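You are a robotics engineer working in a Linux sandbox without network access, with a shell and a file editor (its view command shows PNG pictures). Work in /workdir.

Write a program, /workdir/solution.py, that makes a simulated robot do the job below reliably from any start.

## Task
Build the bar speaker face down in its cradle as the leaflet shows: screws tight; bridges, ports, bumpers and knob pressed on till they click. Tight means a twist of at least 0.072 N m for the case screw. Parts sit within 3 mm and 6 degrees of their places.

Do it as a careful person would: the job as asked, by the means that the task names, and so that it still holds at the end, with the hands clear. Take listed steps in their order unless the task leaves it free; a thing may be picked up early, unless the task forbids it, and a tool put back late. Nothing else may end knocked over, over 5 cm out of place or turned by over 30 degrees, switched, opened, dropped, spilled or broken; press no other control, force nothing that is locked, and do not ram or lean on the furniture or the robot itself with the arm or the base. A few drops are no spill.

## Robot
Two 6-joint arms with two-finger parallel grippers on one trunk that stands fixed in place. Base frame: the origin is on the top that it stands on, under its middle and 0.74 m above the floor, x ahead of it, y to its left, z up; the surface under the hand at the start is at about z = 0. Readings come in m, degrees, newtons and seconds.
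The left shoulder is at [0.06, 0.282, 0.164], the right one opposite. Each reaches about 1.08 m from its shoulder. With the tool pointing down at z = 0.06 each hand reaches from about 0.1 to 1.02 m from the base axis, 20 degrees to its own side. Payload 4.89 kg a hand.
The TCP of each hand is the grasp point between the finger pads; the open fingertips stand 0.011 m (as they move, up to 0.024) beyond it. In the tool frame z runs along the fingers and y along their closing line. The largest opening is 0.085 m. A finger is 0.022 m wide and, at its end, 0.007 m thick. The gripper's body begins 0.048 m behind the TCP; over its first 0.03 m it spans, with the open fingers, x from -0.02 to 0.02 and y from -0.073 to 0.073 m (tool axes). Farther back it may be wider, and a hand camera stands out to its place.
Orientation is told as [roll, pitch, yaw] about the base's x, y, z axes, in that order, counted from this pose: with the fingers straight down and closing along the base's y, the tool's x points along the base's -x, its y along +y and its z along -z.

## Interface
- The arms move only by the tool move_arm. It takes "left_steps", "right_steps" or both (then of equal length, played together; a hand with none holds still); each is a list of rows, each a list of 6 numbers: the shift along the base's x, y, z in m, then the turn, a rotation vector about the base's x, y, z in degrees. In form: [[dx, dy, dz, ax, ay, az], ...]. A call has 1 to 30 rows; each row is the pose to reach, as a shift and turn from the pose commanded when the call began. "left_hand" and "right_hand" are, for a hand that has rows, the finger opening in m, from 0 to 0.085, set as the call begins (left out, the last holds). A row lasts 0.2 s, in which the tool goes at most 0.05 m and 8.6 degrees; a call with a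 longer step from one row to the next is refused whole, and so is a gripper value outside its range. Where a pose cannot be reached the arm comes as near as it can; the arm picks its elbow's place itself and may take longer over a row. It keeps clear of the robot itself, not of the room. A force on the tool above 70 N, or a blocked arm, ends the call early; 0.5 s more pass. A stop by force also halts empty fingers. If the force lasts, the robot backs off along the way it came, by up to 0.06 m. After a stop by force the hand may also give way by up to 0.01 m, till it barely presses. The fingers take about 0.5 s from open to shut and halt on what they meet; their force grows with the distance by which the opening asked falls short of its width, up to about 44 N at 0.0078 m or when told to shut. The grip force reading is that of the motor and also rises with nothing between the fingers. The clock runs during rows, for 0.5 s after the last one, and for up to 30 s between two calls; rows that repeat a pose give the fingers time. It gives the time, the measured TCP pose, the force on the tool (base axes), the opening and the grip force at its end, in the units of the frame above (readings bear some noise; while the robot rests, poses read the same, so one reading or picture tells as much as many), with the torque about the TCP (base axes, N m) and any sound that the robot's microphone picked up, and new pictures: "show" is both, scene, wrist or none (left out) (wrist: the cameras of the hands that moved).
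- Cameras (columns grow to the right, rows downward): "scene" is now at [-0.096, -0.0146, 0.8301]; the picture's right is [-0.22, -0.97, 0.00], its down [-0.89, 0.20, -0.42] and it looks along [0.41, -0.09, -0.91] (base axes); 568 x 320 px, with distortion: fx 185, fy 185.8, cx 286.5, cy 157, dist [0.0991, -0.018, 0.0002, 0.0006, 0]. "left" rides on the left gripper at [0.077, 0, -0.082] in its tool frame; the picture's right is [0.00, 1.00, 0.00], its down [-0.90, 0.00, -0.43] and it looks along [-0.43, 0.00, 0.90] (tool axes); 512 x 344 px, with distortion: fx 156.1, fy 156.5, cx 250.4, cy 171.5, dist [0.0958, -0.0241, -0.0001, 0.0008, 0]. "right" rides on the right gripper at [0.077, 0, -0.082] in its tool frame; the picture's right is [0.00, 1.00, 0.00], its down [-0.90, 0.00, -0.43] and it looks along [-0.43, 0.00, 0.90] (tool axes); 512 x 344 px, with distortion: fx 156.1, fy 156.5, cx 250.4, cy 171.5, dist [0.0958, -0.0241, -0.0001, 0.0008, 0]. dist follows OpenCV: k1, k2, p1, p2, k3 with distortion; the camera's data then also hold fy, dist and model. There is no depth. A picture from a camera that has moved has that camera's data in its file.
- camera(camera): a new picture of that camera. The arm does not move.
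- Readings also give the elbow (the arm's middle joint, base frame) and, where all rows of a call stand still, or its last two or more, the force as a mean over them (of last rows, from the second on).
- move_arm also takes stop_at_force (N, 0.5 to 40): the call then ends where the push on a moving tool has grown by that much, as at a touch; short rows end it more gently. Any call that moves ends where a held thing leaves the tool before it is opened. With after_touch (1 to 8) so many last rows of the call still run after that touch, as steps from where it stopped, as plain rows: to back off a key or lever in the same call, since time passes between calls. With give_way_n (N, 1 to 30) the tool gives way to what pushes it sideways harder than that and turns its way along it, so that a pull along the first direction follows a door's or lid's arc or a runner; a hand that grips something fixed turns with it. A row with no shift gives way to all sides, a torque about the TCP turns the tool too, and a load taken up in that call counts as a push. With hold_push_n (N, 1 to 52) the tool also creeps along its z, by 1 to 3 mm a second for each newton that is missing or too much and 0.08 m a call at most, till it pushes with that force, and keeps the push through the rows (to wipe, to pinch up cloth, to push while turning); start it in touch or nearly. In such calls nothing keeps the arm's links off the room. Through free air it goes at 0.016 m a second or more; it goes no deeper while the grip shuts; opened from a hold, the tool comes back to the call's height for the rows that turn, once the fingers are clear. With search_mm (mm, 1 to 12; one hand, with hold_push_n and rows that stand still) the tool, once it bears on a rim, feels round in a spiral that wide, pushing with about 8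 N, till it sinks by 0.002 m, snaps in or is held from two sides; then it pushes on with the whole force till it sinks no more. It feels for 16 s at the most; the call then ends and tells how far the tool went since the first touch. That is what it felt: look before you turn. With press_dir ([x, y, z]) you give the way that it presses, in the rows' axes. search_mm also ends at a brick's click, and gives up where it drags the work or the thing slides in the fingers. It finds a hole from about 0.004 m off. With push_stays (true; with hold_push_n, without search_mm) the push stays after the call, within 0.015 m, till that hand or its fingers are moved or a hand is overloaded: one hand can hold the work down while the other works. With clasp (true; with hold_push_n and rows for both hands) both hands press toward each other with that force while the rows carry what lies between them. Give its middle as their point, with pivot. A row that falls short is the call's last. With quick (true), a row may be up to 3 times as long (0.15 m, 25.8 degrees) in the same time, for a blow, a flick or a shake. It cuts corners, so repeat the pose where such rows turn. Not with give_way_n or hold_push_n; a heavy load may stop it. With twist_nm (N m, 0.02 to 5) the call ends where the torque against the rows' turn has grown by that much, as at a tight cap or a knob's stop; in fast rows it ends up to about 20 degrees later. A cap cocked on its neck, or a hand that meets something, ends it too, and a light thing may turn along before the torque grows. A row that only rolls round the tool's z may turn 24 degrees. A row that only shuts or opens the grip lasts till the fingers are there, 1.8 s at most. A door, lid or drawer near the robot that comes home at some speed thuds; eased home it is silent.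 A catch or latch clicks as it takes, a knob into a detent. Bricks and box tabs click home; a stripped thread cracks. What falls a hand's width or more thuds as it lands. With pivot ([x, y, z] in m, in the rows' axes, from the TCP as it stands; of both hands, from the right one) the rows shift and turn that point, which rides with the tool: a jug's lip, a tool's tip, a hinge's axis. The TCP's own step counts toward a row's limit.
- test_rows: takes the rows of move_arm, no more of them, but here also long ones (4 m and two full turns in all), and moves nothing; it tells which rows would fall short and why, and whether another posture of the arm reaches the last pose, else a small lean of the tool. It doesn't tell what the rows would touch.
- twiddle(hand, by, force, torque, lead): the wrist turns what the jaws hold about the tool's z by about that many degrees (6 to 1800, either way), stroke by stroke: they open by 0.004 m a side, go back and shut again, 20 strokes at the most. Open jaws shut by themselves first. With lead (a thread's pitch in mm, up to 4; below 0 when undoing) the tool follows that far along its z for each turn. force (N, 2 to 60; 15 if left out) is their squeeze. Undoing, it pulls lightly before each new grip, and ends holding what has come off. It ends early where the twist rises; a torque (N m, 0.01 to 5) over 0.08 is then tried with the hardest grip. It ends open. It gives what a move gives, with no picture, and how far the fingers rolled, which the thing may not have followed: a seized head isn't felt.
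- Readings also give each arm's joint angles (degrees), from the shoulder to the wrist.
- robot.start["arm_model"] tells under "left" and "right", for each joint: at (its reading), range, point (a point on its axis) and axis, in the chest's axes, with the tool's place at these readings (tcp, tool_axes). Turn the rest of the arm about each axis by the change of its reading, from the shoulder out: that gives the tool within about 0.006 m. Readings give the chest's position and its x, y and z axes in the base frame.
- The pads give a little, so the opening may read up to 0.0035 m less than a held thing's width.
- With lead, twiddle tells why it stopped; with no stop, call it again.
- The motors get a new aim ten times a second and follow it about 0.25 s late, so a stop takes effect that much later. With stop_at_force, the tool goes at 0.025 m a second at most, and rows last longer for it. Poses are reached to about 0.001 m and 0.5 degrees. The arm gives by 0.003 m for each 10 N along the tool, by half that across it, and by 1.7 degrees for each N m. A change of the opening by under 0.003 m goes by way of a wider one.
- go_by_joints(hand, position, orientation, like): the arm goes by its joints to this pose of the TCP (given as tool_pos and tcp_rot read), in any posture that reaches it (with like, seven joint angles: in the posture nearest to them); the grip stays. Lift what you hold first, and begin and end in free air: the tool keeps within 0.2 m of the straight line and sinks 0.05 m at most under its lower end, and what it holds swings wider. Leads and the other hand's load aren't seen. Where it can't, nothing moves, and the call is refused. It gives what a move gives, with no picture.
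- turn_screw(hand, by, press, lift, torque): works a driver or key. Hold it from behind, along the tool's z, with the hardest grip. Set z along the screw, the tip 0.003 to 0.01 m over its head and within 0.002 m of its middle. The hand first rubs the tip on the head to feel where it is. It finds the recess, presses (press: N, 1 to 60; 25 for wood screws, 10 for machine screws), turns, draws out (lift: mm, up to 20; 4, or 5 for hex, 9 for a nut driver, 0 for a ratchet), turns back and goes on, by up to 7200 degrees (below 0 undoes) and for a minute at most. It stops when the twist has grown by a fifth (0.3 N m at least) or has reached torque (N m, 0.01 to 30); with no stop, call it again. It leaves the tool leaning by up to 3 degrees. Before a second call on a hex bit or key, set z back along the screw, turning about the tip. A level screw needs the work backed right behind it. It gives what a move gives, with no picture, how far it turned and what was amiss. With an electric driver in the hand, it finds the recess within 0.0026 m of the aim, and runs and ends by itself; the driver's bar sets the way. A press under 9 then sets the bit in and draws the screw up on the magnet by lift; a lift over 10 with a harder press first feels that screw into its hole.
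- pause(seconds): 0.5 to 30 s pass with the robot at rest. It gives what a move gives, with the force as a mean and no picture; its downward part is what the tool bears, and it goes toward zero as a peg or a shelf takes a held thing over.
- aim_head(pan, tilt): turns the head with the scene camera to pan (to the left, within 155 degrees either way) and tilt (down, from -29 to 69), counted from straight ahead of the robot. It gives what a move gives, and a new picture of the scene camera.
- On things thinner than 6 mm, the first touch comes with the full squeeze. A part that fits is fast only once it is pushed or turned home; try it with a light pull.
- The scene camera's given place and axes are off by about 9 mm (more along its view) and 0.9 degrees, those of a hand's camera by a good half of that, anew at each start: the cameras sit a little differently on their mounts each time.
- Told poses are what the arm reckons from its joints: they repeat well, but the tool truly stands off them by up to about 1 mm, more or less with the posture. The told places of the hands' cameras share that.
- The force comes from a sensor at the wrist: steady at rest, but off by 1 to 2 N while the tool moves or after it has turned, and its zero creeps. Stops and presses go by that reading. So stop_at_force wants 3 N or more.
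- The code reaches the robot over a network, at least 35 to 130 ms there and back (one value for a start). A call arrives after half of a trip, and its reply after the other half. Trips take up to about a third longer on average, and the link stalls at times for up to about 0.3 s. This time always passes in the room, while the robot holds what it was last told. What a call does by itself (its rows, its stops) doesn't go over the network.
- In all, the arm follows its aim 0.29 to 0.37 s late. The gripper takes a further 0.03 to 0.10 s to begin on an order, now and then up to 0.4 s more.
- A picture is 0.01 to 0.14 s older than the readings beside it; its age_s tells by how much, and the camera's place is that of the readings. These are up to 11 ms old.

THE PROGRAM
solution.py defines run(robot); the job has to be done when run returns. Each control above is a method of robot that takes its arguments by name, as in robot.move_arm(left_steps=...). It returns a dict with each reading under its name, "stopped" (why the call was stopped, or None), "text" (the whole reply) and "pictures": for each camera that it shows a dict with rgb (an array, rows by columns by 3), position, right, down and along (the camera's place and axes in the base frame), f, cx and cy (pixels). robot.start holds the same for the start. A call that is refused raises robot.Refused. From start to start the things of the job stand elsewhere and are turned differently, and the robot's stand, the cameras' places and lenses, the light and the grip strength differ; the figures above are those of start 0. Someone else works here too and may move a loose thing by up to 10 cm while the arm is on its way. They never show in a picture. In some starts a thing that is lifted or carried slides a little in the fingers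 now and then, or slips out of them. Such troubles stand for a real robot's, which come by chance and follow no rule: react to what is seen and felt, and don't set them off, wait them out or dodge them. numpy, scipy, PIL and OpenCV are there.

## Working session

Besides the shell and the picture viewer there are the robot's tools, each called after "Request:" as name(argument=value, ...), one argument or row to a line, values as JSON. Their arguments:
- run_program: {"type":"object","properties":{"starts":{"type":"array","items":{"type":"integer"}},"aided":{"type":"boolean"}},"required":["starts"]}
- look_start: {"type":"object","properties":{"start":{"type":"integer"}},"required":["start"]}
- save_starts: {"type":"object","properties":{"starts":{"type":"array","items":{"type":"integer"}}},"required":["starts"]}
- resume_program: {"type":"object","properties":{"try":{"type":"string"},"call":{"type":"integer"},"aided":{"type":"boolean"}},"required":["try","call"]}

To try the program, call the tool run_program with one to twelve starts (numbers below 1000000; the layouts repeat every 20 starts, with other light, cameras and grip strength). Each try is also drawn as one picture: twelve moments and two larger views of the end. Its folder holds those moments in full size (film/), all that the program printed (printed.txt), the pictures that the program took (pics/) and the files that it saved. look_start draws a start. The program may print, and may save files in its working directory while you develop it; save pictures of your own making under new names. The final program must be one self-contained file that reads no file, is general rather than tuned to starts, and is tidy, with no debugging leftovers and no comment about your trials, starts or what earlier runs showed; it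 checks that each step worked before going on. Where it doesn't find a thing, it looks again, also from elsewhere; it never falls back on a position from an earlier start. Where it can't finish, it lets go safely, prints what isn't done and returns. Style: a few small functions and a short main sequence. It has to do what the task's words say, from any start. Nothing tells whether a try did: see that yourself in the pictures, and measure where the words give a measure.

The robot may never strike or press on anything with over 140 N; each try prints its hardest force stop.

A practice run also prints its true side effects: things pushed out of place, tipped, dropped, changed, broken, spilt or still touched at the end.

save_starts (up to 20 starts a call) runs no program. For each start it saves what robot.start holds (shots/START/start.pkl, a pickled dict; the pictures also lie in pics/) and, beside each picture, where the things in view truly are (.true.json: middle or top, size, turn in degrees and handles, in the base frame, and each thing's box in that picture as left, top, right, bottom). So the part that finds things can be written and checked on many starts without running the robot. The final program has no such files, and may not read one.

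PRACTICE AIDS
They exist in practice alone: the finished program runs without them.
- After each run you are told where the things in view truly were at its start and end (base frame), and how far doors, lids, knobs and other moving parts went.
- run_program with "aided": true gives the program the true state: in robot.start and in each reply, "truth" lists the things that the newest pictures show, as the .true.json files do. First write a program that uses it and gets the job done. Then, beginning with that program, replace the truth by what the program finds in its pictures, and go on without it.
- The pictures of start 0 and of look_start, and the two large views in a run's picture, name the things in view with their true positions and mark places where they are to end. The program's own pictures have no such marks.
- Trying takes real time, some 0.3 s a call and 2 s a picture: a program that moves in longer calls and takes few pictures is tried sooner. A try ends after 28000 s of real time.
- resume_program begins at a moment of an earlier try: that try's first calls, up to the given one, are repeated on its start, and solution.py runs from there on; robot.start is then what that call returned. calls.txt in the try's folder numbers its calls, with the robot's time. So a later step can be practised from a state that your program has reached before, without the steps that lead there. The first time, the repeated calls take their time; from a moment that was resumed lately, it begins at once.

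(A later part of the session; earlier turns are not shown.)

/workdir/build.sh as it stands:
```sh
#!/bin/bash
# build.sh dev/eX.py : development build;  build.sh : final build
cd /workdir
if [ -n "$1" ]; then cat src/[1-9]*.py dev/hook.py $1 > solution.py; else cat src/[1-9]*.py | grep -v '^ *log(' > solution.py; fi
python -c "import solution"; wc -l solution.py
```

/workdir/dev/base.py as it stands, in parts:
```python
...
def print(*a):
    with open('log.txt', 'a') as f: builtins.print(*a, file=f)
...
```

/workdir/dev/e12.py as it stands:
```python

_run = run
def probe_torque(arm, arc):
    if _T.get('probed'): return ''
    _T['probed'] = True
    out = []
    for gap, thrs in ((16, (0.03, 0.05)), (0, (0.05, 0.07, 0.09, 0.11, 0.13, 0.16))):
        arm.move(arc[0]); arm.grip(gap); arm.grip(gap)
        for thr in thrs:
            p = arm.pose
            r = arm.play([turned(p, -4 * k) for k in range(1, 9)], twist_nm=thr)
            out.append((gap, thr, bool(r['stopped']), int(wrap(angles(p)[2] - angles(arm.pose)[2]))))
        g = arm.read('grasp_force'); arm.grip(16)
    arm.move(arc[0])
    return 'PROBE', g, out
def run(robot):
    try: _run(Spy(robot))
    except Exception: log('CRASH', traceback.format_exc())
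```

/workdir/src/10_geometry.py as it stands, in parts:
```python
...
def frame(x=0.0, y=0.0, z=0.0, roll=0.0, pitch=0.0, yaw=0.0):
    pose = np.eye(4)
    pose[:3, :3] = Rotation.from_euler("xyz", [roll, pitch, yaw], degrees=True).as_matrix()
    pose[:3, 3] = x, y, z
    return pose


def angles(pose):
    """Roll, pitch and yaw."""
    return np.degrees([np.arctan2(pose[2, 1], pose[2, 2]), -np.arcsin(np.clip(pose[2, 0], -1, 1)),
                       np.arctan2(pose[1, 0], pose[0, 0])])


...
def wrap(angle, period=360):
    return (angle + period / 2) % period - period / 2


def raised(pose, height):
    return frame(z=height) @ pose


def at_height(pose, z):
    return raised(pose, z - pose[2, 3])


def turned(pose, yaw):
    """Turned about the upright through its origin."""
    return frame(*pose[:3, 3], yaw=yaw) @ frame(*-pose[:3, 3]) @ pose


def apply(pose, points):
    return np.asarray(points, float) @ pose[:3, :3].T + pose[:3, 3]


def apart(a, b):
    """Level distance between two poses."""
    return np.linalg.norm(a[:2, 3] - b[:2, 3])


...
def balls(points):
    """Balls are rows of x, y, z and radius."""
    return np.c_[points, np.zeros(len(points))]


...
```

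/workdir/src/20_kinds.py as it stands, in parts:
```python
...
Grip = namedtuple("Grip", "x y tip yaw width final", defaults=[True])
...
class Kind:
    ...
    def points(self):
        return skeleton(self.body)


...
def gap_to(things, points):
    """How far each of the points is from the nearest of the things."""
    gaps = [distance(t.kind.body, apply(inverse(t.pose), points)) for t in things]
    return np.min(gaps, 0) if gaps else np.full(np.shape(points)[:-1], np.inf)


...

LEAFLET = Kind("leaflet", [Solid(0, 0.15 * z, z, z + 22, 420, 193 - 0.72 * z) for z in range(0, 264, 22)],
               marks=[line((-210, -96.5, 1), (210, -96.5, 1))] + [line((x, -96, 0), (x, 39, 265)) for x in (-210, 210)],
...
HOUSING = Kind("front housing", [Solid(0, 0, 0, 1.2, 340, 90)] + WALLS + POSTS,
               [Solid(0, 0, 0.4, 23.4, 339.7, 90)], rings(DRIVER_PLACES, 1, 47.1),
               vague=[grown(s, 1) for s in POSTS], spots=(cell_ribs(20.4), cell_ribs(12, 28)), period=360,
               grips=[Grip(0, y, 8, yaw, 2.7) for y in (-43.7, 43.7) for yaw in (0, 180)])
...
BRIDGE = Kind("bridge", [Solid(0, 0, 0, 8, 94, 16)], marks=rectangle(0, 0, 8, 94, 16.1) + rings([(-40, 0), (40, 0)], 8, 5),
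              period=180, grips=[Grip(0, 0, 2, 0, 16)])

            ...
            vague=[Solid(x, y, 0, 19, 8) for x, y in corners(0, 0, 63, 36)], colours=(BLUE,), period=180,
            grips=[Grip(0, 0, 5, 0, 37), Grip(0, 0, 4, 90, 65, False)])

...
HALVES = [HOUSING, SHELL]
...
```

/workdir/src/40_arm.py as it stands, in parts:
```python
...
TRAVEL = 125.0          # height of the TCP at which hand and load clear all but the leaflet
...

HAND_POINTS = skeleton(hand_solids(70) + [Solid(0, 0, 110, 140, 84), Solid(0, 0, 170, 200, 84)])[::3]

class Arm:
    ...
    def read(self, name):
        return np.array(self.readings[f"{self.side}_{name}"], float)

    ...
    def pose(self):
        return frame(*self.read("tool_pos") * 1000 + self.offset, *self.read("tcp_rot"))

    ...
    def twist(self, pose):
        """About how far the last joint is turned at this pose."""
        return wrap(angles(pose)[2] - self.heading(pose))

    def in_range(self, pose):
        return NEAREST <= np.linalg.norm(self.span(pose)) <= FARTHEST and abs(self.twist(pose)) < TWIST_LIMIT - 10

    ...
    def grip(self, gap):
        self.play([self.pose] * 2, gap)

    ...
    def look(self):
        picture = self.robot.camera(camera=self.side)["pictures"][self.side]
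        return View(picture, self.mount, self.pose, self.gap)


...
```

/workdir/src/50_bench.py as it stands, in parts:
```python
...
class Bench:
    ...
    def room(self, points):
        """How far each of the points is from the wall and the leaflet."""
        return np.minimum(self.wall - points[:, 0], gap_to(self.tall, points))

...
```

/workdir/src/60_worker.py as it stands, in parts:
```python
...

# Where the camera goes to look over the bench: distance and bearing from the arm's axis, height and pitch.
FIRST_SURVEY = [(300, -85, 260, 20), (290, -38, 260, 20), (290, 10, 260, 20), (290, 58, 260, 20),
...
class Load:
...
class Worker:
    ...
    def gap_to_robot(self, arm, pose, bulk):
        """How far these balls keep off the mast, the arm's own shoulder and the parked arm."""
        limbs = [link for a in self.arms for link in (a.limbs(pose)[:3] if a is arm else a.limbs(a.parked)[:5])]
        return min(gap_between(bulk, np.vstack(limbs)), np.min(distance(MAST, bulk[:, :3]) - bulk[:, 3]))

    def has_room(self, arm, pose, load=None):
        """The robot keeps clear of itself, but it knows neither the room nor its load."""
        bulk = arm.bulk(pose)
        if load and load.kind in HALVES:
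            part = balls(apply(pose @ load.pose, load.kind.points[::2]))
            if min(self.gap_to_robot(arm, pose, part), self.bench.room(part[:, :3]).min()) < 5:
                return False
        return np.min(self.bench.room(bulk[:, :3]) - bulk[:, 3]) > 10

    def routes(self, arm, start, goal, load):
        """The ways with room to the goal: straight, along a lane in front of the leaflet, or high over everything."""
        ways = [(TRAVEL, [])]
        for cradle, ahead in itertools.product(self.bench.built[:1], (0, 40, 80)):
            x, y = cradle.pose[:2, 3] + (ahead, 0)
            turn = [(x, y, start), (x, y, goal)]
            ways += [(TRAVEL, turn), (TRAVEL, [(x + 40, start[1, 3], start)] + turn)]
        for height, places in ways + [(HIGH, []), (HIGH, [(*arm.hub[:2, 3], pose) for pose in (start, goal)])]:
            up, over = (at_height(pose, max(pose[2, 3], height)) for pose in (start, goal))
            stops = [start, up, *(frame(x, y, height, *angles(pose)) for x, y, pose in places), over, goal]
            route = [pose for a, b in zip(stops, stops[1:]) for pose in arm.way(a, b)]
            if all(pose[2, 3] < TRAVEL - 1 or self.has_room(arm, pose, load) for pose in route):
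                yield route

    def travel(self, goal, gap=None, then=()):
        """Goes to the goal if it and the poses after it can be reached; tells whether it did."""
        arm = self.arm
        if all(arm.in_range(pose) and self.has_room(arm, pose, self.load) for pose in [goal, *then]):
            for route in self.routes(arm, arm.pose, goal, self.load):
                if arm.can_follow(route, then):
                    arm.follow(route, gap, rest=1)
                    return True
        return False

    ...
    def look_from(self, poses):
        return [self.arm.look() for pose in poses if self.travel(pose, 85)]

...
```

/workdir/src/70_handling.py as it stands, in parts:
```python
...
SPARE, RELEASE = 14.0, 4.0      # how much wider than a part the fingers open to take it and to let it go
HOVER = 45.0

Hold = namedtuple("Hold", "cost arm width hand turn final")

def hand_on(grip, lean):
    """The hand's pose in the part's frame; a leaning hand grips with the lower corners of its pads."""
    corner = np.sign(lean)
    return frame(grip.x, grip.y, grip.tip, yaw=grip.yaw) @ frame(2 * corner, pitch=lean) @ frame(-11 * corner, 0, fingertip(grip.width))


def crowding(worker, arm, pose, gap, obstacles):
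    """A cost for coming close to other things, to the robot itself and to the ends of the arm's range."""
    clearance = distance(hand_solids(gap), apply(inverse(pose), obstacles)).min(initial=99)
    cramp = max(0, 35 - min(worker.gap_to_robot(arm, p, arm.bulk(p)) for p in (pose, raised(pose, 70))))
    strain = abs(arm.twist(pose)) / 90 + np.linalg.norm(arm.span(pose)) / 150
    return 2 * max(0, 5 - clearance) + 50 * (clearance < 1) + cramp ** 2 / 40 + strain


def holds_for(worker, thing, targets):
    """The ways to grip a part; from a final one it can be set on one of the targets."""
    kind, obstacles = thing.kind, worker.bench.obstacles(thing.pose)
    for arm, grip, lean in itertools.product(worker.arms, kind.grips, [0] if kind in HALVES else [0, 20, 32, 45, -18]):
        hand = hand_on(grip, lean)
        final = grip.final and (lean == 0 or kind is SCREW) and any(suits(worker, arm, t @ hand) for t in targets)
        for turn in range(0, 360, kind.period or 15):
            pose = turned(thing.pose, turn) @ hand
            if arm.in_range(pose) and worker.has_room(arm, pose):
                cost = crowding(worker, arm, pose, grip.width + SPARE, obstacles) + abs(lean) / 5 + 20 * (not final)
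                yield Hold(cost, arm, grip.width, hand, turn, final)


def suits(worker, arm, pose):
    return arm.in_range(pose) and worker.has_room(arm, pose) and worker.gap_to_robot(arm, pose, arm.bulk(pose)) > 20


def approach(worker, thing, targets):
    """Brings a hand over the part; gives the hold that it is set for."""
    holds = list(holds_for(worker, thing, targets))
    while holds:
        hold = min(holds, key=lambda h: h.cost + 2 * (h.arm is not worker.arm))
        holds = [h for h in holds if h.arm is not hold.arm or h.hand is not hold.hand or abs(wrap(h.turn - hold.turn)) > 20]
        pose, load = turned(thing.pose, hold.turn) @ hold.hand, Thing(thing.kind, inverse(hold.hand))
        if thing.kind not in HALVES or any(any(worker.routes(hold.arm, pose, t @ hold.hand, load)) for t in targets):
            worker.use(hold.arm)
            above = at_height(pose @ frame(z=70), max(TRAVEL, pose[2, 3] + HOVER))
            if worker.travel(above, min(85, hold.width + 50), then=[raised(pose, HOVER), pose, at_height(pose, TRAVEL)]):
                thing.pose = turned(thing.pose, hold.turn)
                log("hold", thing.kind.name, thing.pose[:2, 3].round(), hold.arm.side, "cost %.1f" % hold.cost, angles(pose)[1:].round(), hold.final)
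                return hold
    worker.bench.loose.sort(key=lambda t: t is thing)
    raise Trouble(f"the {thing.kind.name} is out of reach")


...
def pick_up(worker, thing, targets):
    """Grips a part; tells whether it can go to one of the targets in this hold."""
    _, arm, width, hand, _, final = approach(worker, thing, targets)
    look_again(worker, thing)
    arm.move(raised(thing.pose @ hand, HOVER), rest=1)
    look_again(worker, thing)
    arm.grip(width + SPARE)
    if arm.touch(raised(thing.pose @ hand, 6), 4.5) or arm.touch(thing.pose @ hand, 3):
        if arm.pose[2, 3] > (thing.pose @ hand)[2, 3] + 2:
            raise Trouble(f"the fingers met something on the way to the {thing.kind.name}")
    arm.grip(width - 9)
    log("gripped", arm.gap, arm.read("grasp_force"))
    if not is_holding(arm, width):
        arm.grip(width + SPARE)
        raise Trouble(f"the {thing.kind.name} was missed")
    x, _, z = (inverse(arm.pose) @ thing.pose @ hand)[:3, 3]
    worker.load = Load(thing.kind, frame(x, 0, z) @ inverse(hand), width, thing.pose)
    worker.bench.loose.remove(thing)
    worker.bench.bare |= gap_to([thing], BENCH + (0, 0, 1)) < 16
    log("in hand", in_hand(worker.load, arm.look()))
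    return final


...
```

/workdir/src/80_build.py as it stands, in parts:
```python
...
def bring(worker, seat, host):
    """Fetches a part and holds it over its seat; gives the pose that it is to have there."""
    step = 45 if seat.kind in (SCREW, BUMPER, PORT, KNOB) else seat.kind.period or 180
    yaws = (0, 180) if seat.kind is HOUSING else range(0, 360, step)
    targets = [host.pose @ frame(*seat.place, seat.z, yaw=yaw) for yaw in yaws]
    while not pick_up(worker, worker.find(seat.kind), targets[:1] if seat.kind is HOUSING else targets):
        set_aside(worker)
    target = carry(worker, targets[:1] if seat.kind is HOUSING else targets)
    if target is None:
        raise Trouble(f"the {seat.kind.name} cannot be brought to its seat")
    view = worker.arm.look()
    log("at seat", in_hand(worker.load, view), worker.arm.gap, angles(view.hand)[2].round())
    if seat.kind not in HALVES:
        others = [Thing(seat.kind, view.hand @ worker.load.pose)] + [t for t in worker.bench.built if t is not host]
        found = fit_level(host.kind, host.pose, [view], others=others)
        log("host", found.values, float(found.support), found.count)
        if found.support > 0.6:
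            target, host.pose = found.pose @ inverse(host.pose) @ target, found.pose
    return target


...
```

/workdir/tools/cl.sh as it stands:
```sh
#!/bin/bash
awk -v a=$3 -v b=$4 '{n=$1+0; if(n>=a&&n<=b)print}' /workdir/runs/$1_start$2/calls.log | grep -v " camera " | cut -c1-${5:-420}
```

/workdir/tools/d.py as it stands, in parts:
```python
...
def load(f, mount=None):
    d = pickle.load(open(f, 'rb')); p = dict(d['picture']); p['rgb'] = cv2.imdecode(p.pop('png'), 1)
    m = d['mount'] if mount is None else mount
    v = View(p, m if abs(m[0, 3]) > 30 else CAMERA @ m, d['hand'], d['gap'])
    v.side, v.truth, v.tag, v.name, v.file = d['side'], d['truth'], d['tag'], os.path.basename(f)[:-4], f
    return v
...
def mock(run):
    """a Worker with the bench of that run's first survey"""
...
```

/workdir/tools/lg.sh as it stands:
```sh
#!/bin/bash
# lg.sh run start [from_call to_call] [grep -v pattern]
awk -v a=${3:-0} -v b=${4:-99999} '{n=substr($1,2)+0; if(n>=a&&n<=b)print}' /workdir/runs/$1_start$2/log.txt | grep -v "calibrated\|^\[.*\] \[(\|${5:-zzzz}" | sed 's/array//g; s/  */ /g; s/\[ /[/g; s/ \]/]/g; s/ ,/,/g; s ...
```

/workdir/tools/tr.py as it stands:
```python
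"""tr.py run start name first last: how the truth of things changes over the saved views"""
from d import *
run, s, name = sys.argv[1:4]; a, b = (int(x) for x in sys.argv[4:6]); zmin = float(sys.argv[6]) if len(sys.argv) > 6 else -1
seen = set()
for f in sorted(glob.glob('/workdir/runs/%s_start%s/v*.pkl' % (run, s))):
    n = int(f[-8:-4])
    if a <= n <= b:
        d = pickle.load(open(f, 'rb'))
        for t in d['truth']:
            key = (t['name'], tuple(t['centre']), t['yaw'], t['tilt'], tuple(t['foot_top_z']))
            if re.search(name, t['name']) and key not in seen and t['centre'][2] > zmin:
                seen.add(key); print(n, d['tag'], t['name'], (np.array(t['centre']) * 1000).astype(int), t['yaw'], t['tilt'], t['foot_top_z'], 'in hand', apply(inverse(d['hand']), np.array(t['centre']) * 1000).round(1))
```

View /workdir/v/a.png

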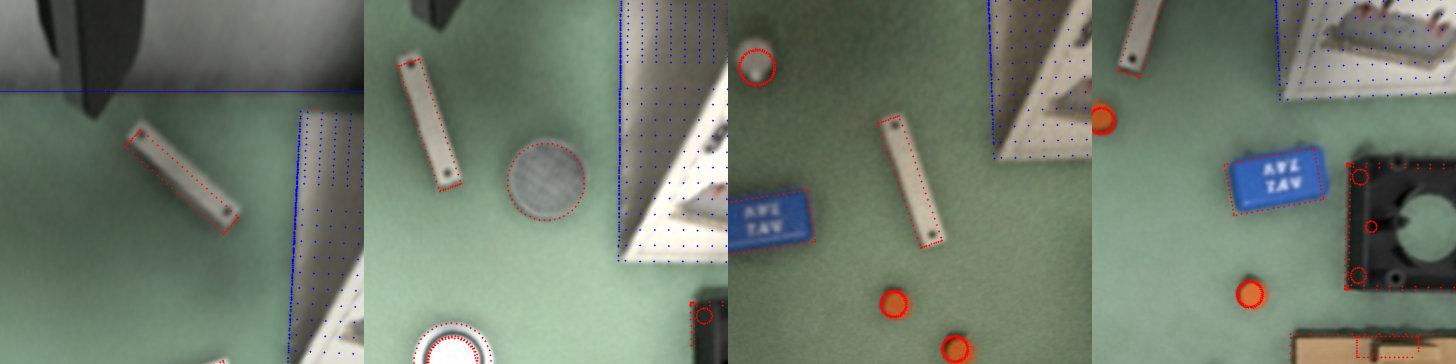

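```bash
cd /workdir && python - <<'E'
p='src/60_worker.py'; s=open(p).read()
a=s.index('    def has_room(self'); b=s.index('    def routes(self')
s=s[:a]+'''    def room(self, arm, pose, load=None):
        """The gap that the robot does not watch by itself: to the wall, to the leaflet and around a long load."""
        bulk, gap = arm.bulk(pose), np.inf
        if load and load.kind in HALVES:
            part = balls(apply(pose @ load.pose, load.kind.points[::2]))
            bulk, gap = np.vstack([bulk, part]), self.gap_to_robot(arm, pose, part)
        return min(gap, np.min(self.bench.room(bulk[:, :3]) - bulk[:, 3]))

    def allows(self, arm, pose, load=None):
        return arm.in_range(pose) and self.room(arm, pose, load) > LEAST_ROOM

'''+s[b:]
s=s.replace('''            if all(pose[2, 3] < TRAVEL - 1 or self.has_room(arm, pose, load) for pose in route):''','''            if all(pose[2, 3] < TRAVEL - 1 or self.room(arm, pose, load) > room for pose in route):''')
s=s.replace('''        ways = [(TRAVEL, [])]
''','''        room = min(ROOM, self.room(arm, start, load) - 2, self.room(arm, goal, load) - 2)
        ways = [(TRAVEL, [])]
''')
s=s.replace("if all(arm.in_range(pose) and self.has_room(arm, pose, self.load) for pose in [goal, *then]):","if all(self.allows(arm, pose, self.load) for pose in [goal, *then]):")
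s=s.replace('''# Where the camera goes''','''ROOM, LEAST_ROOM = 12.0, 4.0

# Where the camera goes''')
s=s.replace('''        return [self.arm.look() for pose in poses if self.travel(pose, 85)]''','''        return [self.arm.look() for pose in poses if self.room(self.arm, pose) > ROOM and self.travel(pose, 85)]''')
open(p,'w').write(s)
p='src/70_handling.py'; s=open(p).read()
s=s.replace("arm.in_range(pose) and worker.has_room(arm, pose)","worker.allows(arm, pose)")
s=s.replace('''    cramp = max(0, 35 - min(worker.gap_to_robot(arm, p, arm.bulk(p)) for p in (pose, raised(pose, 70))))
''','''    cramp = 35 - min(35, worker.room(arm, pose) + 10, *(worker.gap_to_robot(arm, p, arm.bulk(p)) for p in (pose, raised(pose, 70))))
''')
s=s.replace('''            above = at_height(pose @ frame(z=70), max(TRAVEL, pose[2, 3] + HOVER))
            if worker.travel(above, min(85, hold.width + 50), then=[raised(pose, HOVER), pose, at_height(pose, TRAVEL)]):
''','''            then = [raised(pose, HOVER), pose, at_height(pose, TRAVEL)]
            if any(worker.travel(at_height(pose @ frame(z=back), TRAVEL), hold.width + 50, then) for back in (70, 0)):
''')
open(p,'w').write(s)
p='src/20_kinds.py'; s=open(p).read()
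s=s.replace("grips=[Grip(0, 0, 2, 0, 16)])","grips=[Grip(x, 0, 2, 0, 16, x == 0) for x in (0, -34, 34)])")
s=s.replace("z, z + 22, 420, 193 - 0.72 * z) for z in range(0, 264, 22)]","z - 11, z + 11, 420, 193 - 0.72 * z) for z in range(0, 265, 22)]")
open(p,'w').write(s)
E
sed -i 's/hand_solids(70) + /hand_solids(55) + /' src/40_arm.py; ./build.sh dev/e12.py; cd tools; python t17.py
```

```text
1400 solution.py
012_start2 [ 239. -130.] 0.0s screw [ 184. -405.] r 12 lean 45; screw [ 144. -411.] r 49 lean 45; port [ 69. 200.] r 10 lean 0; driver [  85. -122.] r 22 lean 0 via; port [182. 391.] l 31 lean 45 via; bridge [627. 149.] NONE; bumper [254. 307.] r 25 lean 0 via; knob [245. 380.] l 26 lean 20 via; mesh disc [ 90. 296.] r 28 lean 0 via; front housing [ 382. -150.] r 3 lean 0; rear shell [ 382. -445.] r 2 lean 0
012_start5 [290. -30.] 0.0s port [311. 428.] l 26 lean -18 via; port [236. 415.] l 29 lean 32 via; bumper [221. 359.] r 26 lean 0; cell pack [96. 45.] l 30 lean 0; front housing [439. -38.] r 4 lean 0; rear shell [ 472. -305.] r 3 lean 0
012_start6 [ 239. -130.] 0.0s bridge [111.  31.] l 21 lean 0; mesh disc [543. 130.] l 10 lean 0; mesh disc [  72. -101.] r 24 lean 0 via; front housing [ 415. -144.] r 4 lean 0; rear shell [ 343. -432.] r 2 lean 0
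012_start7 [289. 120.] 0.0s screw [162. 399.] l 18 lean 45; driver [218. 399.] l 29 lean 32 via; bumper [209. 510.] l 29 lean 32 via; mesh disc [294. 505.] l 26 lean 20 via; front housing [450.  78.] l 4 lean 0; rear shell [ 370. -170.] r 3 lean 0
011_start4 [290.  70.] 0.0s screw [ 29. 367.] r 135 lean 45; port [291. 531.] l 26 lean -18 via; bridge [497. 321.] l 10 lean 0; mesh disc [223. 580.] l 26 lean 20 via; front housing [422.  13.] l 4 lean 0; rear shell [ 460. -244.] r 3 lean 0
012_start0 [291. -80.] 0.0s driver [120.  16.] l 11 lean 0; front housing [ 427. -100.] r 4 lean 0; rear shell [ 425. -387.] r 3 lean 0
```

```bash
cd /workdir/tools; cat > t19.py <<'E'
from d import *
w=mock('012_start2'); t=min(w.bench.loose,key=lambda t:apart(t.pose,frame(627,149)))
for arm in w.arms:
  res=[]
  for x in (-34,-17,0,17,34):
    for lean in (0,10,20,32,45,55,-10,-18):
        for turn in (0,180):
            p=turned(t.pose,turn)@hand_on(Grip(x,0,2,0,16),lean); b=arm.bulk(p)
            r=(int(np.min(w.bench.wall-b[:,0]-b[:,3])),int(np.min(gap_to(w.bench.tall,b[:,:3])-b[:,3])))
            res.append((min(r),x,lean,int(angles(p)[2]),r,bool(arm.in_range(p)),int(arm.twist(p)),int(w.room(arm,at_height(p,125)))))
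  print(arm.side, sorted(res)[::-1][:6])
E
python t19.py
```

```text
right [(-9, 34, 32, -131, (42, -9), False, -163, -10), (-15, 34, 20, -131, (23, -15), False, -165, -9), (-17, 34, 45, -131, (54, -17), False, -162, -10), (-20, 34, 55, -131, (56, -20), False, -161, -10), (-21, 17, 45, -131, (42, -21), False, -162, -9), (-21, 17, 32, -131, (31, -21), False, -164, -10)]
left [(-2, 34, 0, -131, (3, -2), True, -115, 0), (-4, 34, -10, -131, (-4, 0), True, -118, -4), (-5, 17, 10, -131, (-1, -5), True, -113, -1), (-6, 0, 10, 48, (-6, -2), True, 58, -6), (-7, 17, 0, -131, (-7, 10), True, -117, -7), (-8, 17, -10, 48, (-8, -5), True, 63, -8)]
```

```bash
cd /workdir && python - <<'E'
p='src/70_handling.py'; s=open(p).read()
s=s.replace('''Hold = namedtuple("Hold", "cost arm width hand turn final")''','''# The hand's pose in the part's frame as it comes and once it has shut: fingers that come askew turn the part.
Hold = namedtuple("Hold", "cost arm opening width reach hand final")''')
a=s.index('        for turn in range(0, 360, kind.period or 15):'); b=s.index('def suits(')
s=s[:a]+'''        for turn, skew in itertools.product(range(0, 360, kind.period or 15), [0, 22, -22, 45, -45] if kind.period == 180 else [0]):
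            reach = frame(yaw=turn + skew) @ hand
            opening = min(85, (grip.width + 22 * abs(np.sin(np.radians(skew)))) / np.cos(np.radians(skew)) + SPARE)
            if worker.allows(arm, thing.pose @ reach):
                cost = crowding(worker, arm, thing.pose @ reach, opening, obstacles) + (abs(lean) + abs(skew)) / 5
                yield Hold(cost + 20 * (skew != 0 or not final), arm, opening, grip.width, reach, hand, final and skew == 0)


'''+s[b:]
s=s.replace('''        holds = [h for h in holds if h.arm is not hold.arm or h.hand is not hold.hand or abs(wrap(h.turn - hold.turn)) > 20]
        pose, load = turned(thing.pose, hold.turn) @ hold.hand, Thing''','''        holds = [h for h in holds if h.arm is not hold.arm or h.hand is not hold.hand or h.reach[:3, 1] @ hold.reach[:3, 1] < 0.95]
        pose, load = thing.pose @ hold.reach, Thing''')
s=s.replace("                thing.pose = turned(thing.pose, hold.turn)\n","")
a=s.index('    _, arm, width, hand, _, final = approach'); b=s.index('    worker.load = Load(')
s=s[:a]+s[a:b].replace("_, arm, width, hand, _, final","_, arm, opening, width, reach, hand, final").replace("thing.pose @ hand","thing.pose @ reach").replace("width + SPARE","opening")+s[b:]
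open(p,'w').write(s)
p='src/20_kinds.py'; s=open(p).read()
s=s.replace("grips=[Grip(x, 0, 2, 0, 16, x == 0) for x in (0, -34, 34)])","grips=[Grip(0, 0, 2, 0, 16)])").replace(", Grip(0, 0, 4, 90, 65, False)","")
open(p,'w').write(s)
p='src/80_build.py'; s=open(p).read()
s=s.replace('''    yaws = (0, 180) if seat.kind is HOUSING else range(0, 360, step)
''','').replace("for yaw in yaws]\n    while","for yaw in range(0, 360, step)]\n    while").replace("targets[:1] if seat.kind is HOUSING else targets","targets")
open(p,'w').write(s)
E
./build.sh dev/e12.py; cd tools; python t17.py | cut -c1-400
```

```text
1400 solution.py
012_start2 [ 239. -130.] 0.0s screw [ 184. -405.] r 12 lean 45; screw [ 144. -411.] r 49 lean 45; port [ 69. 200.] r 10 lean 0; driver [  85. -122.] r 22 lean 0 via; port [182. 391.] l 31 lean 45 via; bridge [627. 149.] l 33 lean 0 via; bumper [254. 307.] r 25 lean 0 via; knob [245. 380.] l 26 lean 20 via; mesh disc [ 90. 296.] r 28 lean 0 via; front housing [ 382. -150.] r 3 lean 0; rear shell [ 
012_start5 [290. -30.] 0.0s port [311. 428.] l 26 lean -18 via; port [236. 415.] l 29 lean 32 via; bumper [221. 359.] r 26 lean 0; cell pack [96. 45.] l 30 lean 0; front housing [439. -38.] r 4 lean 0; rear shell [ 472. -305.] r 3 lean 0
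012_start6 [ 239. -130.] 0.0s bridge [111.  31.] l 21 lean 0; mesh disc [543. 130.] l 10 lean 0; mesh disc [  72. -101.] r 24 lean 0 via; front housing [ 415. -144.] r 4 lean 0; rear shell [ 343. -432.] r 2 lean 0
012_start7 [289. 120.] 0.0s screw [162. 399.] l 18 lean 45; driver [218. 399.] l 29 lean 32 via; bumper [209. 510.] l 29 lean 32 via; mesh disc [294. 505.] l 26 lean 20 via; front housing [450.  78.] l 4 lean 0; rear shell [ 370. -170.] r 3 lean 0
011_start4 [290.  70.] 0.0s screw [ 29. 367.] r 135 lean 45; port [291. 531.] l 26 lean -18 via; bridge [497. 321.] l 10 lean 0; mesh disc [223. 580.] l 26 lean 20 via; front housing [422.  13.] l 4 lean 0; rear shell [ 460. -244.] r 3 lean 0
012_start0 [291. -80.] 0.0s driver [120.  16.] l 11 lean 0; front housing [ 427. -100.] r 4 lean 0; rear shell [ 425. -387.] r 3 lean 0
```

Request:
run_program(
  starts=[0,2,5,6,7,13],
  aided=true,
)

```text
start 0: the program ran to its end; ended at 331 s after 229 calls; force stops 0; side effects: none; picture: runs/014_start0/film.png
truly, at the start (base frame, m): front housing middle [0.426, -0.1, 0.022], turned -91.0 degrees; steel mesh disc middle [0.181, -0.08, 0.003], turned -77.0 degrees; bar driver middle [0.211, 0.206, 0.012], turned 142.0 degrees; steel mesh disc middle [0.036, 0.235, 0.003], turned 91.0 degrees; bar driver middle [0.12, 0.016, 0.012], turned 86.0 degrees; blue cell pack middle [0.461, 0.122, 0.01], turned -80.0 degrees; sound board middle [0.351, 0.448, 0.024], turned -8.0 degrees; rear shell middle [0.424, -0.383, 0.019], turned 0.0 degrees; driver bridge middle [0.288, 0.344, 0.004], turned 59.0 degrees; driver bridge middle [0.584, 0.211, 0.004], turned -16.0 degrees; bass port middle [0.161, 0.093, 0.011], turned 3.0 degrees; rubber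 bumper middle [0.505, 0.244, 0.006], turned 114.0 degrees; bass port middle [0.31, 0.165, 0.011], turned 58.0 degrees; rubber bumper middle [0.381, 0.138, 0.006], turned 153.0 degrees; ribbed knob middle [0.404, 0.338, 0.008], turned 106.0 degrees; leaflet middle [0.623, -0.089, 0.133], turned -88.0 degrees
truly, at the end (base frame, m): front housing middle [0.292, -0.072, 0.04], turned -91.0 degrees; steel mesh disc middle [0.181, -0.08, 0.003], turned -77.0 degrees; bar driver middle [0.211, 0.206, 0.012], turned 142.0 degrees; steel mesh disc middle [0.294, 0.04, 0.028], turned 99.0 degrees; bar driver middle [0.12, 0.016, 0.012], turned 86.0 degrees; blue cell pack middle [0.461, 0.122, 0.01], turned -80.0 degrees; sound board middle [0.351, 0.448, 0.024], turned -8.0 degrees; rear shell middle [0.424, -0.383, 0.019], turned 0.0 degrees; driver bridge middle [0.288, 0.344, 0.004], turned 59.0 degrees; driver bridge middle [0.584, 0.211, 0.004], turned -16.0 degrees; case screw middle [0.132, -0.192, 0.01], turned 4.0 degrees; bass port middle [0.161, 0.093, 0.011], turned 3.0 degrees; bass port middle [0.31, 0.165, 0.011], turned 58.0 degrees; ribbed knob middle [0.404, 0.338, 0.008], turned 106.0 degrees; medium coil middle [0.28, -0.975, 0.011], turned -90.0 degrees
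Stopped because the mesh disc was missed. Not done: mesh disc, mesh disc, driver, driver, bridge, bridge, sound board, cell pack, rear shell, screw, screw, screw, screw, bumper, bumper, port, port, knob.

start 2: the program ran to its end; ended at 641 s after 767 calls; force stops 0; side effects: none; picture: runs/014_start2/film.png
truly, at the start (base frame, m): front housing middle [0.383, -0.15, 0.022], turned -97.0 degrees; steel mesh disc middle [0.106, 0.064, 0.003], turned -83.0 degrees; bar driver middle [0.086, -0.122, 0.012], turned 67.0 degrees; bar driver middle [0.239, 0.211, 0.012], turned -90.0 degrees; blue cell pack middle [0.342, 0.149, 0.01], turned -95.0 degrees; sound board middle [0.34, 0.259, 0.024], turned 174.0 degrees; rear shell middle [0.382, -0.446, 0.019], turned 180.0 degrees; driver bridge middle [0.629, 0.149, 0.004], turned -132.0 degrees; driver bridge middle [0.477, 0.161, 0.004], turned 110.0 degrees; bass port middle [0.183, 0.392, 0.011], turned -98.0 degrees; rubber bumper middle [0.255, 0.307, 0.006], turned 166.0 degrees; bass port middle [0.07, 0.2, 0.011], turned 37.0 degrees; rubber bumper middle [0.28, 0.118, 0.006], turned -142.0 degrees; ribbed knob middle [0.245, 0.38, 0.008], turned 32.0 degrees; leaflet middle [0.57, -0.141, 0.133], turned -93.0 degrees; cross screwdriver middle [0.343, -0.552, 0.015], turned 13.0 degrees
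truly, at the end (base frame, m): front housing middle [0.239, -0.124, 0.04], turned -90.0 degrees; steel mesh disc middle [0.238, -0.012, 0.028], turned -53.0 degrees; bar driver middle [0.086, -0.122, 0.012], turned 67.0 degrees; steel mesh disc middle [0.091, 0.297, 0.003], turned -134.0 degrees; bar driver middle [0.239, 0.211, 0.012], turned -90.0 degrees; blue cell pack middle [0.342, 0.149, 0.01], turned -95.0 degrees; sound board middle [0.34, 0.259, 0.024], turned 174.0 degrees; rear shell middle [0.382, -0.446, 0.019], turned 180.0 degrees; driver bridge middle [0.629, 0.149, 0.004], turned -132.0 degrees; driver bridge middle [0.477, 0.161, 0.004], turned 110.0 degrees; case screw middle [0.182, -0.406, 0.01], turned -160.0 degrees; case screw middle [0.218, -0.373, 0.01], turned 47.0 degrees; bass port middle [0.183, 0.392, 0.011], turned -98.0 degrees; rubber bumper middle [0.255, 0.307, 0.006], turned 166.0 degrees; bass port middle [0.07, 0.2, 0.011], turned 37.0 degrees; rubber bumper middle [0.28, 0.118, 0.006], turned -142.0 degrees
Stopped because the mesh disc is not where it was. Not done: mesh disc, mesh disc, driver, driver, bridge, bridge, sound board, cell pack, rear shell, screw, screw, screw, screw, bumper, bumper, port, port, knob.

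start 5: the program ran to its end; ended at 317 s after 232 calls; force stops 0; side effects: none; picture: runs/014_start5/film.png
truly, at the start (base frame, m): front housing middle [0.439, -0.038, 0.022], turned -90.0 degrees; steel mesh disc middle [0.132, 0.24, 0.003], turned -69.0 degrees; bar driver middle [0.575, 0.345, 0.012], turned 106.0 degrees; steel mesh disc middle [0.235, 0.242, 0.003], turned 115.0 degrees; bar driver middle [0.386, 0.339, 0.012], turned -46.0 degrees; blue cell pack middle [0.096, 0.044, 0.01], turned 1.0 degrees; sound board middle [0.556, 0.481, 0.024], turned 80.0 degrees; rear shell middle [0.472, -0.305, 0.019], turned 0.0 degrees; driver bridge middle [0.393, 0.228, 0.004], turned 156.0 degrees; driver bridge middle [0.515, 0.263, 0.004], turned -90.0 degrees; case screw middle [0.508, -0.237, 0.01], turned -115.0 degrees; bass port middle [0.31, 0.428, 0.011], turned -130.0 degrees; rubber bumper middle [0.485, 0.412, 0.006], turned 154.0 degrees; ribbed knob middle [0.468, 0.333, 0.008], turned 39.0 degrees; leaflet middle [0.629, -0.03, 0.133], turned -90.0 degrees
truly, at the end (base frame, m): front housing middle [0.292, -0.025, 0.04], turned -91.0 degrees; steel mesh disc middle [0.132, 0.24, 0.003], turned -69.0 degrees; bar driver middle [0.575, 0.345, 0.012], turned 106.0 degrees; steel mesh disc middle [0.293, 0.087, 0.028], turned 132.0 degrees; bar driver middle [0.386, 0.339, 0.012], turned -46.0 degrees; blue cell pack middle [0.096, 0.044, 0.01], turned 1.0 degrees; sound board middle [0.556, 0.481, 0.024], turned 80.0 degrees; rear shell middle [0.472, -0.305, 0.019], turned 0.0 degrees; driver bridge middle [0.393, 0.228, 0.004], turned 156.0 degrees; driver bridge middle [0.515, 0.263, 0.004], turned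 -90.0 degrees; case screw middle [0.508, -0.237, 0.01], turned -115.0 degrees; bass port middle [0.31, 0.428, 0.011], turned -130.0 degrees; rubber bumper middle [0.22, 0.359, 0.006], turned -104.0 degrees; bass port middle [0.235, 0.415, 0.011], turned 45.0 degrees; ribbed knob middle [0.468, 0.333, 0.008], turned 39.0 degrees; medium coil middle [0.28, -0.925, 0.011], turned -90.0 degrees
Stopped because the mesh disc was missed. Not done: mesh disc, mesh disc, driver, driver, bridge, bridge, sound board, cell pack, rear shell, screw, screw, screw, screw, bumper, bumper, port, port, knob.

start 6: the program ran to its end; ended at 306 s after 213 calls; force stops 0; side effects: none; picture: runs/014_start6/film.png
truly, at the start (base frame, m): front housing middle [0.416, -0.144, 0.022], turned -89.0 degrees; steel mesh disc middle [0.072, -0.101, 0.003], turned 101.0 degrees; bar driver middle [0.415, 0.197, 0.012], turned -11.0 degrees; steel mesh disc middle [0.544, 0.13, 0.003], turned -77.0 degrees; bar driver middle [0.211, 0.128, 0.012], turned -8.0 degrees; blue cell pack middle [0.518, 0.334, 0.01], turned 103.0 degrees; sound board middle [0.416, 0.377, 0.024], turned -28.0 degrees; rear shell middle [0.343, -0.433, 0.019], turned -5.0 degrees; driver bridge middle [0.111, 0.032, 0.004], turned 55.0 degrees; driver bridge middle [0.585, 0.213, 0.004], turned -162.0 degrees; case screw middle [0.274, -0.574, 0.01], turned -21.0 degrees; case screw middle [0.294, -0.351, 0.01], turned -43.0 degrees; bass port middle [0.297, 0.148, 0.011], turned 127.0 degrees; rubber bumper middle [0.331, 0.07, 0.006], turned 90.0 degrees; bass port middle [0.102, 0.243, 0.011], turned -86.0 degrees; rubber bumper middle [0.379, 0.299, 0.006], turned -77.0 degrees
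truly, at the end (base frame, m): front housing middle [0.241, -0.13, 0.034], turned -90.0 degrees; steel mesh disc middle [0.072, -0.101, 0.003], turned 101.0 degrees; bar driver middle [0.415, 0.197, 0.012], turned -11.0 degrees; steel mesh disc middle [0.241, -0.019, 0.018], turned -102.0 degrees; bar driver middle [0.211, 0.128, 0.012], turned -8.0 degrees; blue cell pack middle [0.518, 0.334, 0.01], turned 103.0 degrees; sound board middle [0.416, 0.377, 0.024], turned -28.0 degrees; rear shell middle [0.343, -0.433, 0.019], turned -5.0 degrees; driver bridge middle [0.111, 0.032, 0.004], turned 55.0 degrees; driver bridge middle [0.585, 0.213, 0.004], turned -162.0 degrees; case screw middle [0.148, -0.303, 0.01], turned -10.0 degrees; case screw middle [0.274, -0.574, 0.01], turned -21.0 degrees; case screw middle [0.104, -0.228, 0.01], turned 40.0 degrees; bass port middle [0.297, 0.148, 0.011], turned 127.0 degrees; rubber bumper middle [0.331, 0.07, 0.006], turned 90.0 degrees; bass port middle [0.102, 0.243, 0.011], turned -86.0 degrees
Stopped because the mesh disc was missed. Not done: mesh disc, mesh disc, driver, driver, bridge, bridge, sound board, cell pack, rear shell, screw, screw, screw, screw, bumper, bumper, port, port, knob.

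start 7: the program ran to its end; ended at 395 s after 273 calls; force stops 0; side effects: none; picture: runs/014_start7/film.png
truly, at the start (base frame, m): front housing middle [0.45, 0.078, 0.022], turned -84.0 degrees; steel mesh disc middle [0.317, 0.401, 0.003], turned 162.0 degrees; bar driver middle [0.097, 0.162, 0.012], turned 17.0 degrees; steel mesh disc middle [0.295, 0.505, 0.003], turned -60.0 degrees; bar driver middle [0.219, 0.399, 0.012], turned -35.0 degrees; blue cell pack middle [0.459, 0.618, 0.01], turned 33.0 degrees; sound board middle [0.506, 0.528, 0.024], turned -113.0 degrees; rear shell middle [0.37, -0.17, 0.019], turned 0.0 degrees; driver bridge middle [0.455, 0.323, 0.004], turned -160.0 degrees; driver bridge middle [0.208, 0.654, 0.004], turned 139.0 degrees; case screw middle [0.342, -0.4, 0.01], turned 168.0 degrees; bass port middle [0.556, 0.387, 0.011], turned 27.0 degrees; rubber bumper middle [0.413, 0.396, 0.006], turned 42.0 degrees; bass port middle [0.372, 0.325, 0.011], turned 174.0 degrees; rubber bumper middle [0.209, 0.51, 0.006], turned -147.0 degrees; ribbed knob middle [0.558, 0.456, 0.008], turned -138.0 degrees
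truly, at the end (base frame, m): front housing middle [0.29, 0.119, 0.034], turned -90.0 degrees; steel mesh disc middle [0.29, 0.231, 0.018], turned 135.0 degrees; bar driver middle [0.097, 0.162, 0.012], turned 17.0 degrees; steel mesh disc middle [0.3, 0.501, 0.003], turned -62.0 degrees; bar driver middle [0.219, 0.399, 0.012], turned -35.0 degrees; blue cell pack middle [0.459, 0.618, 0.01], turned 33.0 degrees; sound board middle [0.506, 0.528, 0.024], turned -113.0 degrees; rear shell middle [0.37, -0.17, 0.019], turned 0.0 degrees; driver bridge middle [0.455, 0.323, 0.004], turned -160.0 degrees; driver bridge middle [0.208, 0.654, 0.004], turned 139.0 degrees; case screw middle [0.174, -0.111, 0.01], turned -1.0 degrees; bass port middle [0.556, 0.387, 0.011], turned 27.0 degrees; rubber bumper middle [0.413, 0.396, 0.006], turned 42.0 degrees; bass port middle [0.372, 0.325, 0.011], turned 174.0 degrees; rubber bumper middle [0.209, 0.51, 0.006], turned -147.0 degrees; ribbed knob middle [0.558, 0.456, 0.008], turned -138.0 degrees
Stopped because the mesh disc is not where it was. Not done: mesh disc, mesh disc, driver, driver, bridge, bridge, sound board, cell pack, rear shell, screw, screw, screw, screw, bumper, bumper, port, port, knob.

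start 13: the program ran to its end; ended at 429 s after 294 calls; force stops 0; side effects: none; picture: runs/014_start13/film.png
truly, at the start (base frame, m): front housing middle [0.44, -0.03, 0.022], turned -90.0 degrees; steel mesh disc middle [0.378, 0.229, 0.003], turned 87.0 degrees; bar driver middle [0.273, 0.226, 0.012], turned -125.0 degrees; steel mesh disc middle [0.23, 0.479, 0.003], turned 24.0 degrees; bar driver middle [0.128, 0.276, 0.012], turned -100.0 degrees; blue cell pack middle [0.409, 0.446, 0.01], turned -28.0 degrees; sound board middle [0.387, 0.343, 0.024], turned 158.0 degrees; rear shell middle [0.439, -0.326, 0.019], turned 4.0 degrees; driver bridge middle [0.456, 0.247, 0.004], turned -96.0 degrees; driver bridge middle [0.635, 0.358, 0.004], turned -155.0 degrees; case screw middle [0.352, -0.532, 0.01], turned 173.0 degrees; case screw middle [0.218, -0.517, 0.01], turned 37.0 degrees; bass port middle [0.065, 0.087, 0.011], turned -43.0 degrees; rubber bumper middle [0.576, 0.229, 0.006], turned -107.0 degrees; bass port middle [0.253, 0.371, 0.011], turned 173.0 degrees; rubber bumper middle [0.543, 0.297, 0.006], turned 124.0 degrees
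truly, at the end (base frame, m): front housing middle [0.289, -0.029, 0.034], turned -90.0 degrees; steel mesh disc middle [0.289, 0.082, 0.018], turned 9.0 degrees; bar driver middle [0.273, 0.226, 0.012], turned -125.0 degrees; steel mesh disc middle [0.375, 0.228, 0.003], turned 76.0 degrees; bar driver middle [0.128, 0.276, 0.012], turned -100.0 degrees; blue cell pack middle [0.409, 0.446, 0.01], turned -28.0 degrees; sound board middle [0.387, 0.343, 0.024], turned 158.0 degrees; rear shell middle [0.439, -0.326, 0.019], turned 4.0 degrees; driver bridge middle [0.456, 0.247, 0.004], turned -96.0 degrees; driver bridge middle [0.635, 0.358, 0.004], turned -155.0 degrees; bass port middle [0.065, 0.087, 0.011], turned -43.0 degrees; rubber bumper middle [0.576, 0.229, 0.006], turned -107.0 degrees; bass port middle [0.253, 0.371, 0.011], turned 173.0 degrees; rubber bumper middle [0.543, 0.297, 0.006], turned 124.0 degrees; ribbed knob middle [0.65, 0.245, 0.008], turned 180.0 degrees; medium coil middle [0.28, -0.925, 0.011], turned -90.0 degrees
Stopped because the mesh disc did not go in. Not done: mesh disc, mesh disc, driver, driver, bridge, bridge, sound board, cell pack, rear shell, screw, screw, screw, screw, bumper, bumper, port, port, knob.
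```

```bash
cd /workdir; for s in 5 6 13; do echo "-- $s"; tools/lg.sh 014 $s 128 215 "seen\|gripped\|=====\|in hand" | cut -c1-130 | head -22; done
```

```text
-- 5
[133 185s] top 0.1 0
[140 203s] hold mesh disc [235. 242.] right cost 4.6 [-0. 70.] True
[151 214s] at seat ([-0.3 -0.3 -0.5 2.7 0.] 0.81 32) 53.8 90.0
[151 214s] host [0.4 -0.21 -0.04] 1.0 49
[153 219s] touch [0.6 0.07 0.7] 0
[161 230s] pressed 15 5.4
[161 230s] top 5.4 0
[162 231s] TROUBLE the mesh disc does not sit in its place
[165 237s] hold mesh disc [290. 82.] right cost 3.9 [-0. 30.] True
[173 246s] TROUBLE the mesh disc was missed
[176 249s] hold mesh disc [293. 88.] right cost 6.8 [-0. 45.] True
[184 258s] TROUBLE the mesh disc was missed
[187 262s] hold mesh disc [293. 89.] right cost 7.2 [-0. 45.] True
[195 271s] TROUBLE the mesh disc was missed
[198 274s] hold mesh disc [295. 89.] right cost 8.5 [-0. 45.] True
[206 283s] TROUBLE the mesh disc was missed
[209 287s] hold mesh disc [295. 90.] right cost 9.2 [-0. 45.] True
-- 6
[129 187s] TROUBLE the fingers met something on the way to the mesh disc
[132 190s] hold mesh disc [543. 130.] left cost 9.5 [-0. -66.] True
[143 203s] at seat ([-0.8 0.2 0.3 3.7 -0.] 0.81 32) 54.1 -90.0
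[143 203s] host [0.79 -0.2 0.14] 0.95 51
[145 208s] touch [0.24 -0.43 0.6] 0
[153 220s] pressed 15 5.6
[153 220s] top 5.6 0
[154 221s] TROUBLE the mesh disc does not sit in its place
[157 226s] hold mesh disc [240. -18.] left cost 3.2 [-0. -45.] True
[165 236s] TROUBLE the mesh disc was missed
[168 240s] hold mesh disc [241. -15.] left cost 7.2 [-0. -30.] True
[176 250s] TROUBLE the mesh disc was missed
[179 254s] hold mesh disc [239. -17.] left cost 4.4 [-0. 30.] True
[187 264s] TROUBLE the mesh disc was missed
[190 272s] hold mesh disc [239. -18.] left cost 4.1 [-0. -135.] True
[198 281s] TROUBLE the mesh disc was missed
[201 287s] hold mesh disc [242. -17.] left cost 5.8 [-0. -30.] True
[209 297s] TROUBLE the mesh disc was missed
-- 13
[133 184s] top -0.3 0
[136 189s] hold mesh disc [379. 228.] left cost 2.5 [-0. -11.] True
[147 201s] at seat ([-0.5 0.2 -0.5 3.2 -0.] 0.82 33) 54.8 -90.0
[147 201s] host [-0.68 -0.61 0.07] 0.91 56
[149 206s] touch [0.2 -0.37 0.7] 0
[157 218s] pressed 15 5.4
[157 218s] top 5.4 0
[158 219s] TROUBLE the mesh disc does not sit in its place
[161 224s] hold mesh disc [290. 81.] left cost 2.8 [-0. -45.] True
[169 232s] TROUBLE the mesh disc was missed
[172 238s] hold mesh disc [291. 85.] left cost 6.6 [-0. 45.] True
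[179 244s] TROUBLE the mesh disc is not where it was
[182 249s] hold mesh disc [231. 478.] left cost 26.3 [20. 10.] False
[196 268s] set aside [376. 228.]
[198 270s] hold mesh disc [376. 228.] left cost 2.5 [-0. -15.] True
[209 283s] at seat ([-0.8 0.3 -0.4 3.1 -0.] 0.85 33) 55.2 -90.0
[209 283s] host [-7.59 1.63 -4.22] 0.4 55
[210 285s] touch [0.6 0.11 19.8] 0
[211 287s] press {} [0.7 0.01 19.6] 0 head pan tilt: [4.6 62.7]
[212 289s] press {'search_mm': 4} [0.3 -0.29 4.5] 0 stopped in row 4 (left hand): it sank and bears again or is held from two side
[212 289s] TROUBLE the mesh disc did not go in
```

```bash
cd /workdir; tools/cl.sh 014 6 144 154 200;  tools/cl.sh 014 6 127 129 200; cd tools; python tr.py 014 6 "mesh|housing" 120 160
```

```text
144 205.2 l  touch<lower {'steps': 7, 'stop_at_force': 4} [0.2408,-0.0187,0.0547]|[0.0,-0.1,-89.9]|F[0.0,-0.2,-0.2]|M[0.03,0.0,0.01]|gap0.0541|G29.1
145 208.1 l  touch<lower {'steps': 12, 'stop_at_force': 4} [0.2407,-0.0185,0.0376]|[0.0,-0.1,-89.9]|F[0.1,0.6,0.3]|M[-0.07,0.0,0.0]|gap0.0541|G29.3|stopped in row 11 (left hand): TOUCH
146 209.3 l  lower<install {'steps': 2} [0.2405,-0.0185,0.0417]|[0.0,0.0,-89.9]|F[-0.4,0.8,-0.8]|M[-0.12,-0.06,-0.02]|gap0.0541|G29.0
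147 210.6 l  grip<let_go {'steps': 2, 'hand': 0.059} [0.2406,-0.0185,0.0418]|[0.0,0.0,-89.9]|F[-0.1,0.5,-0.1]|mean force: [-0.33,0.71,-0.65]|M[-0.11,0.01,0.01]|gap0.0585|G0.1
148 212.0 l  let_go<install {'steps': 3} [0.2409,-0.0176,0.0867]|[0.0,-0.1,-89.9]|F[0.1,0.1,-1.9]|M[0.04,0.01,-0.05]|gap0.0585|G0.0
149 213.0 l  feel<press_home {'steps': 1} [0.2404,-0.019,0.0864]|[0.0,-0.1,-89.9]|F[-0.3,0.3,-1.9]|M[-0.02,-0.08,-0.01]|gap0.0585|G0.1
150 214.8 l  grip<feel {'steps': 2, 'hand': 0.0} [0.2403,-0.0191,0.0868]|[0.2,0.3,-89.9]|F[0.0,0.4,-0.6]|mean force: [-0.16,0.29,-0.52]|M[-0.06,0.01,-0.02]|gap0.0|G22.3
151 217.4 l  touch<feel {'steps': 9, 'stop_at_force': 4} [0.2402,-0.0176,0.051]|[0.0,-0.2,-89.9]|F[-0.5,-0.4,0.2]|M[0.06,-0.07,0.01]|gap0.0|G19.5
152 218.6 l  touch<feel {'steps': 6, 'stop_at_force': 4} [0.2403,-0.0176,0.0509]|[0.0,-0.2,-89.9]|F[0.1,0.2,1.5]|M[-0.06,-0.02,0.0]|gap0.0|G19.9|stopped in row 3 (left hand): TOUCH
153 220.2 l  press<press_home {'steps': 4, 'hold_push_n': 15, 'press_dir': [0, 0, -1]} [0.2406,-0.0178,0.0504]|[0.0,0.1,-89.9]|F[-2.0,2.1,13.8]|mean force: [-1.77,2.04,12.08]|M[0.24,0.1,0.02]|gap0.0|G
154 221.2 l  press_home<install {'steps': 1} [0.2405,-0.0179,0.065]|[0.0,-0.2,-89.9]|F[0.1,0.0,-0.2]|M[-0.01,0.02,-0.01]|gap0.0|G22.2
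128 184.3 l  grip<pick_up {'steps': 2, 'hand': 0.069} [0.5437,0.1302,0.0676]|[0.0,0.0,-65.7]|F[0.3,-0.4,0.3]|mean force: [0.31,-0.41,0.35]|M[0.06,0.05,-0.02]|gap0.0689|G0.0
129 186.8 l  touch<pick_up {'steps': 9, 'stop_at_force': 4} [0.544,0.1291,0.0374]|[0.0,-0.1,-65.7]|F[0.2,0.2,-0.1]|M[-0.02,0.03,-0.01]|gap0.0689|G0.0|stopped in row 9 (left hand): TOUCH
125 look_again front housing [ 240 -130   34] -90.0 0 [0.012, 0.055] in hand [ 112.4 -383.5  -91.3]
125 look_again steel mesh disc [  72 -101    3] 101.0 0 [0.0, 0.006] in hand [  16.9 -524.7 -122.3]
125 look_again steel mesh disc [544 130   3] -77.0 0 [0.0, 0.006] in hand [   0.6    0.5 -122.3]
143 bring steel mesh disc [240 -17  63] -102.0 0 [0.06, 0.066] in hand [ -0.    0.9 -19.3]
158 look_again front housing [ 241 -125   40] -90.0 2 [0.012, 0.067] in hand [ 77.  -73.9 -85. ]
158 look_again steel mesh disc [241 -13  28] -103.0 2 [0.024, 0.032] in hand [ -2.5   5.  -96.9]
```

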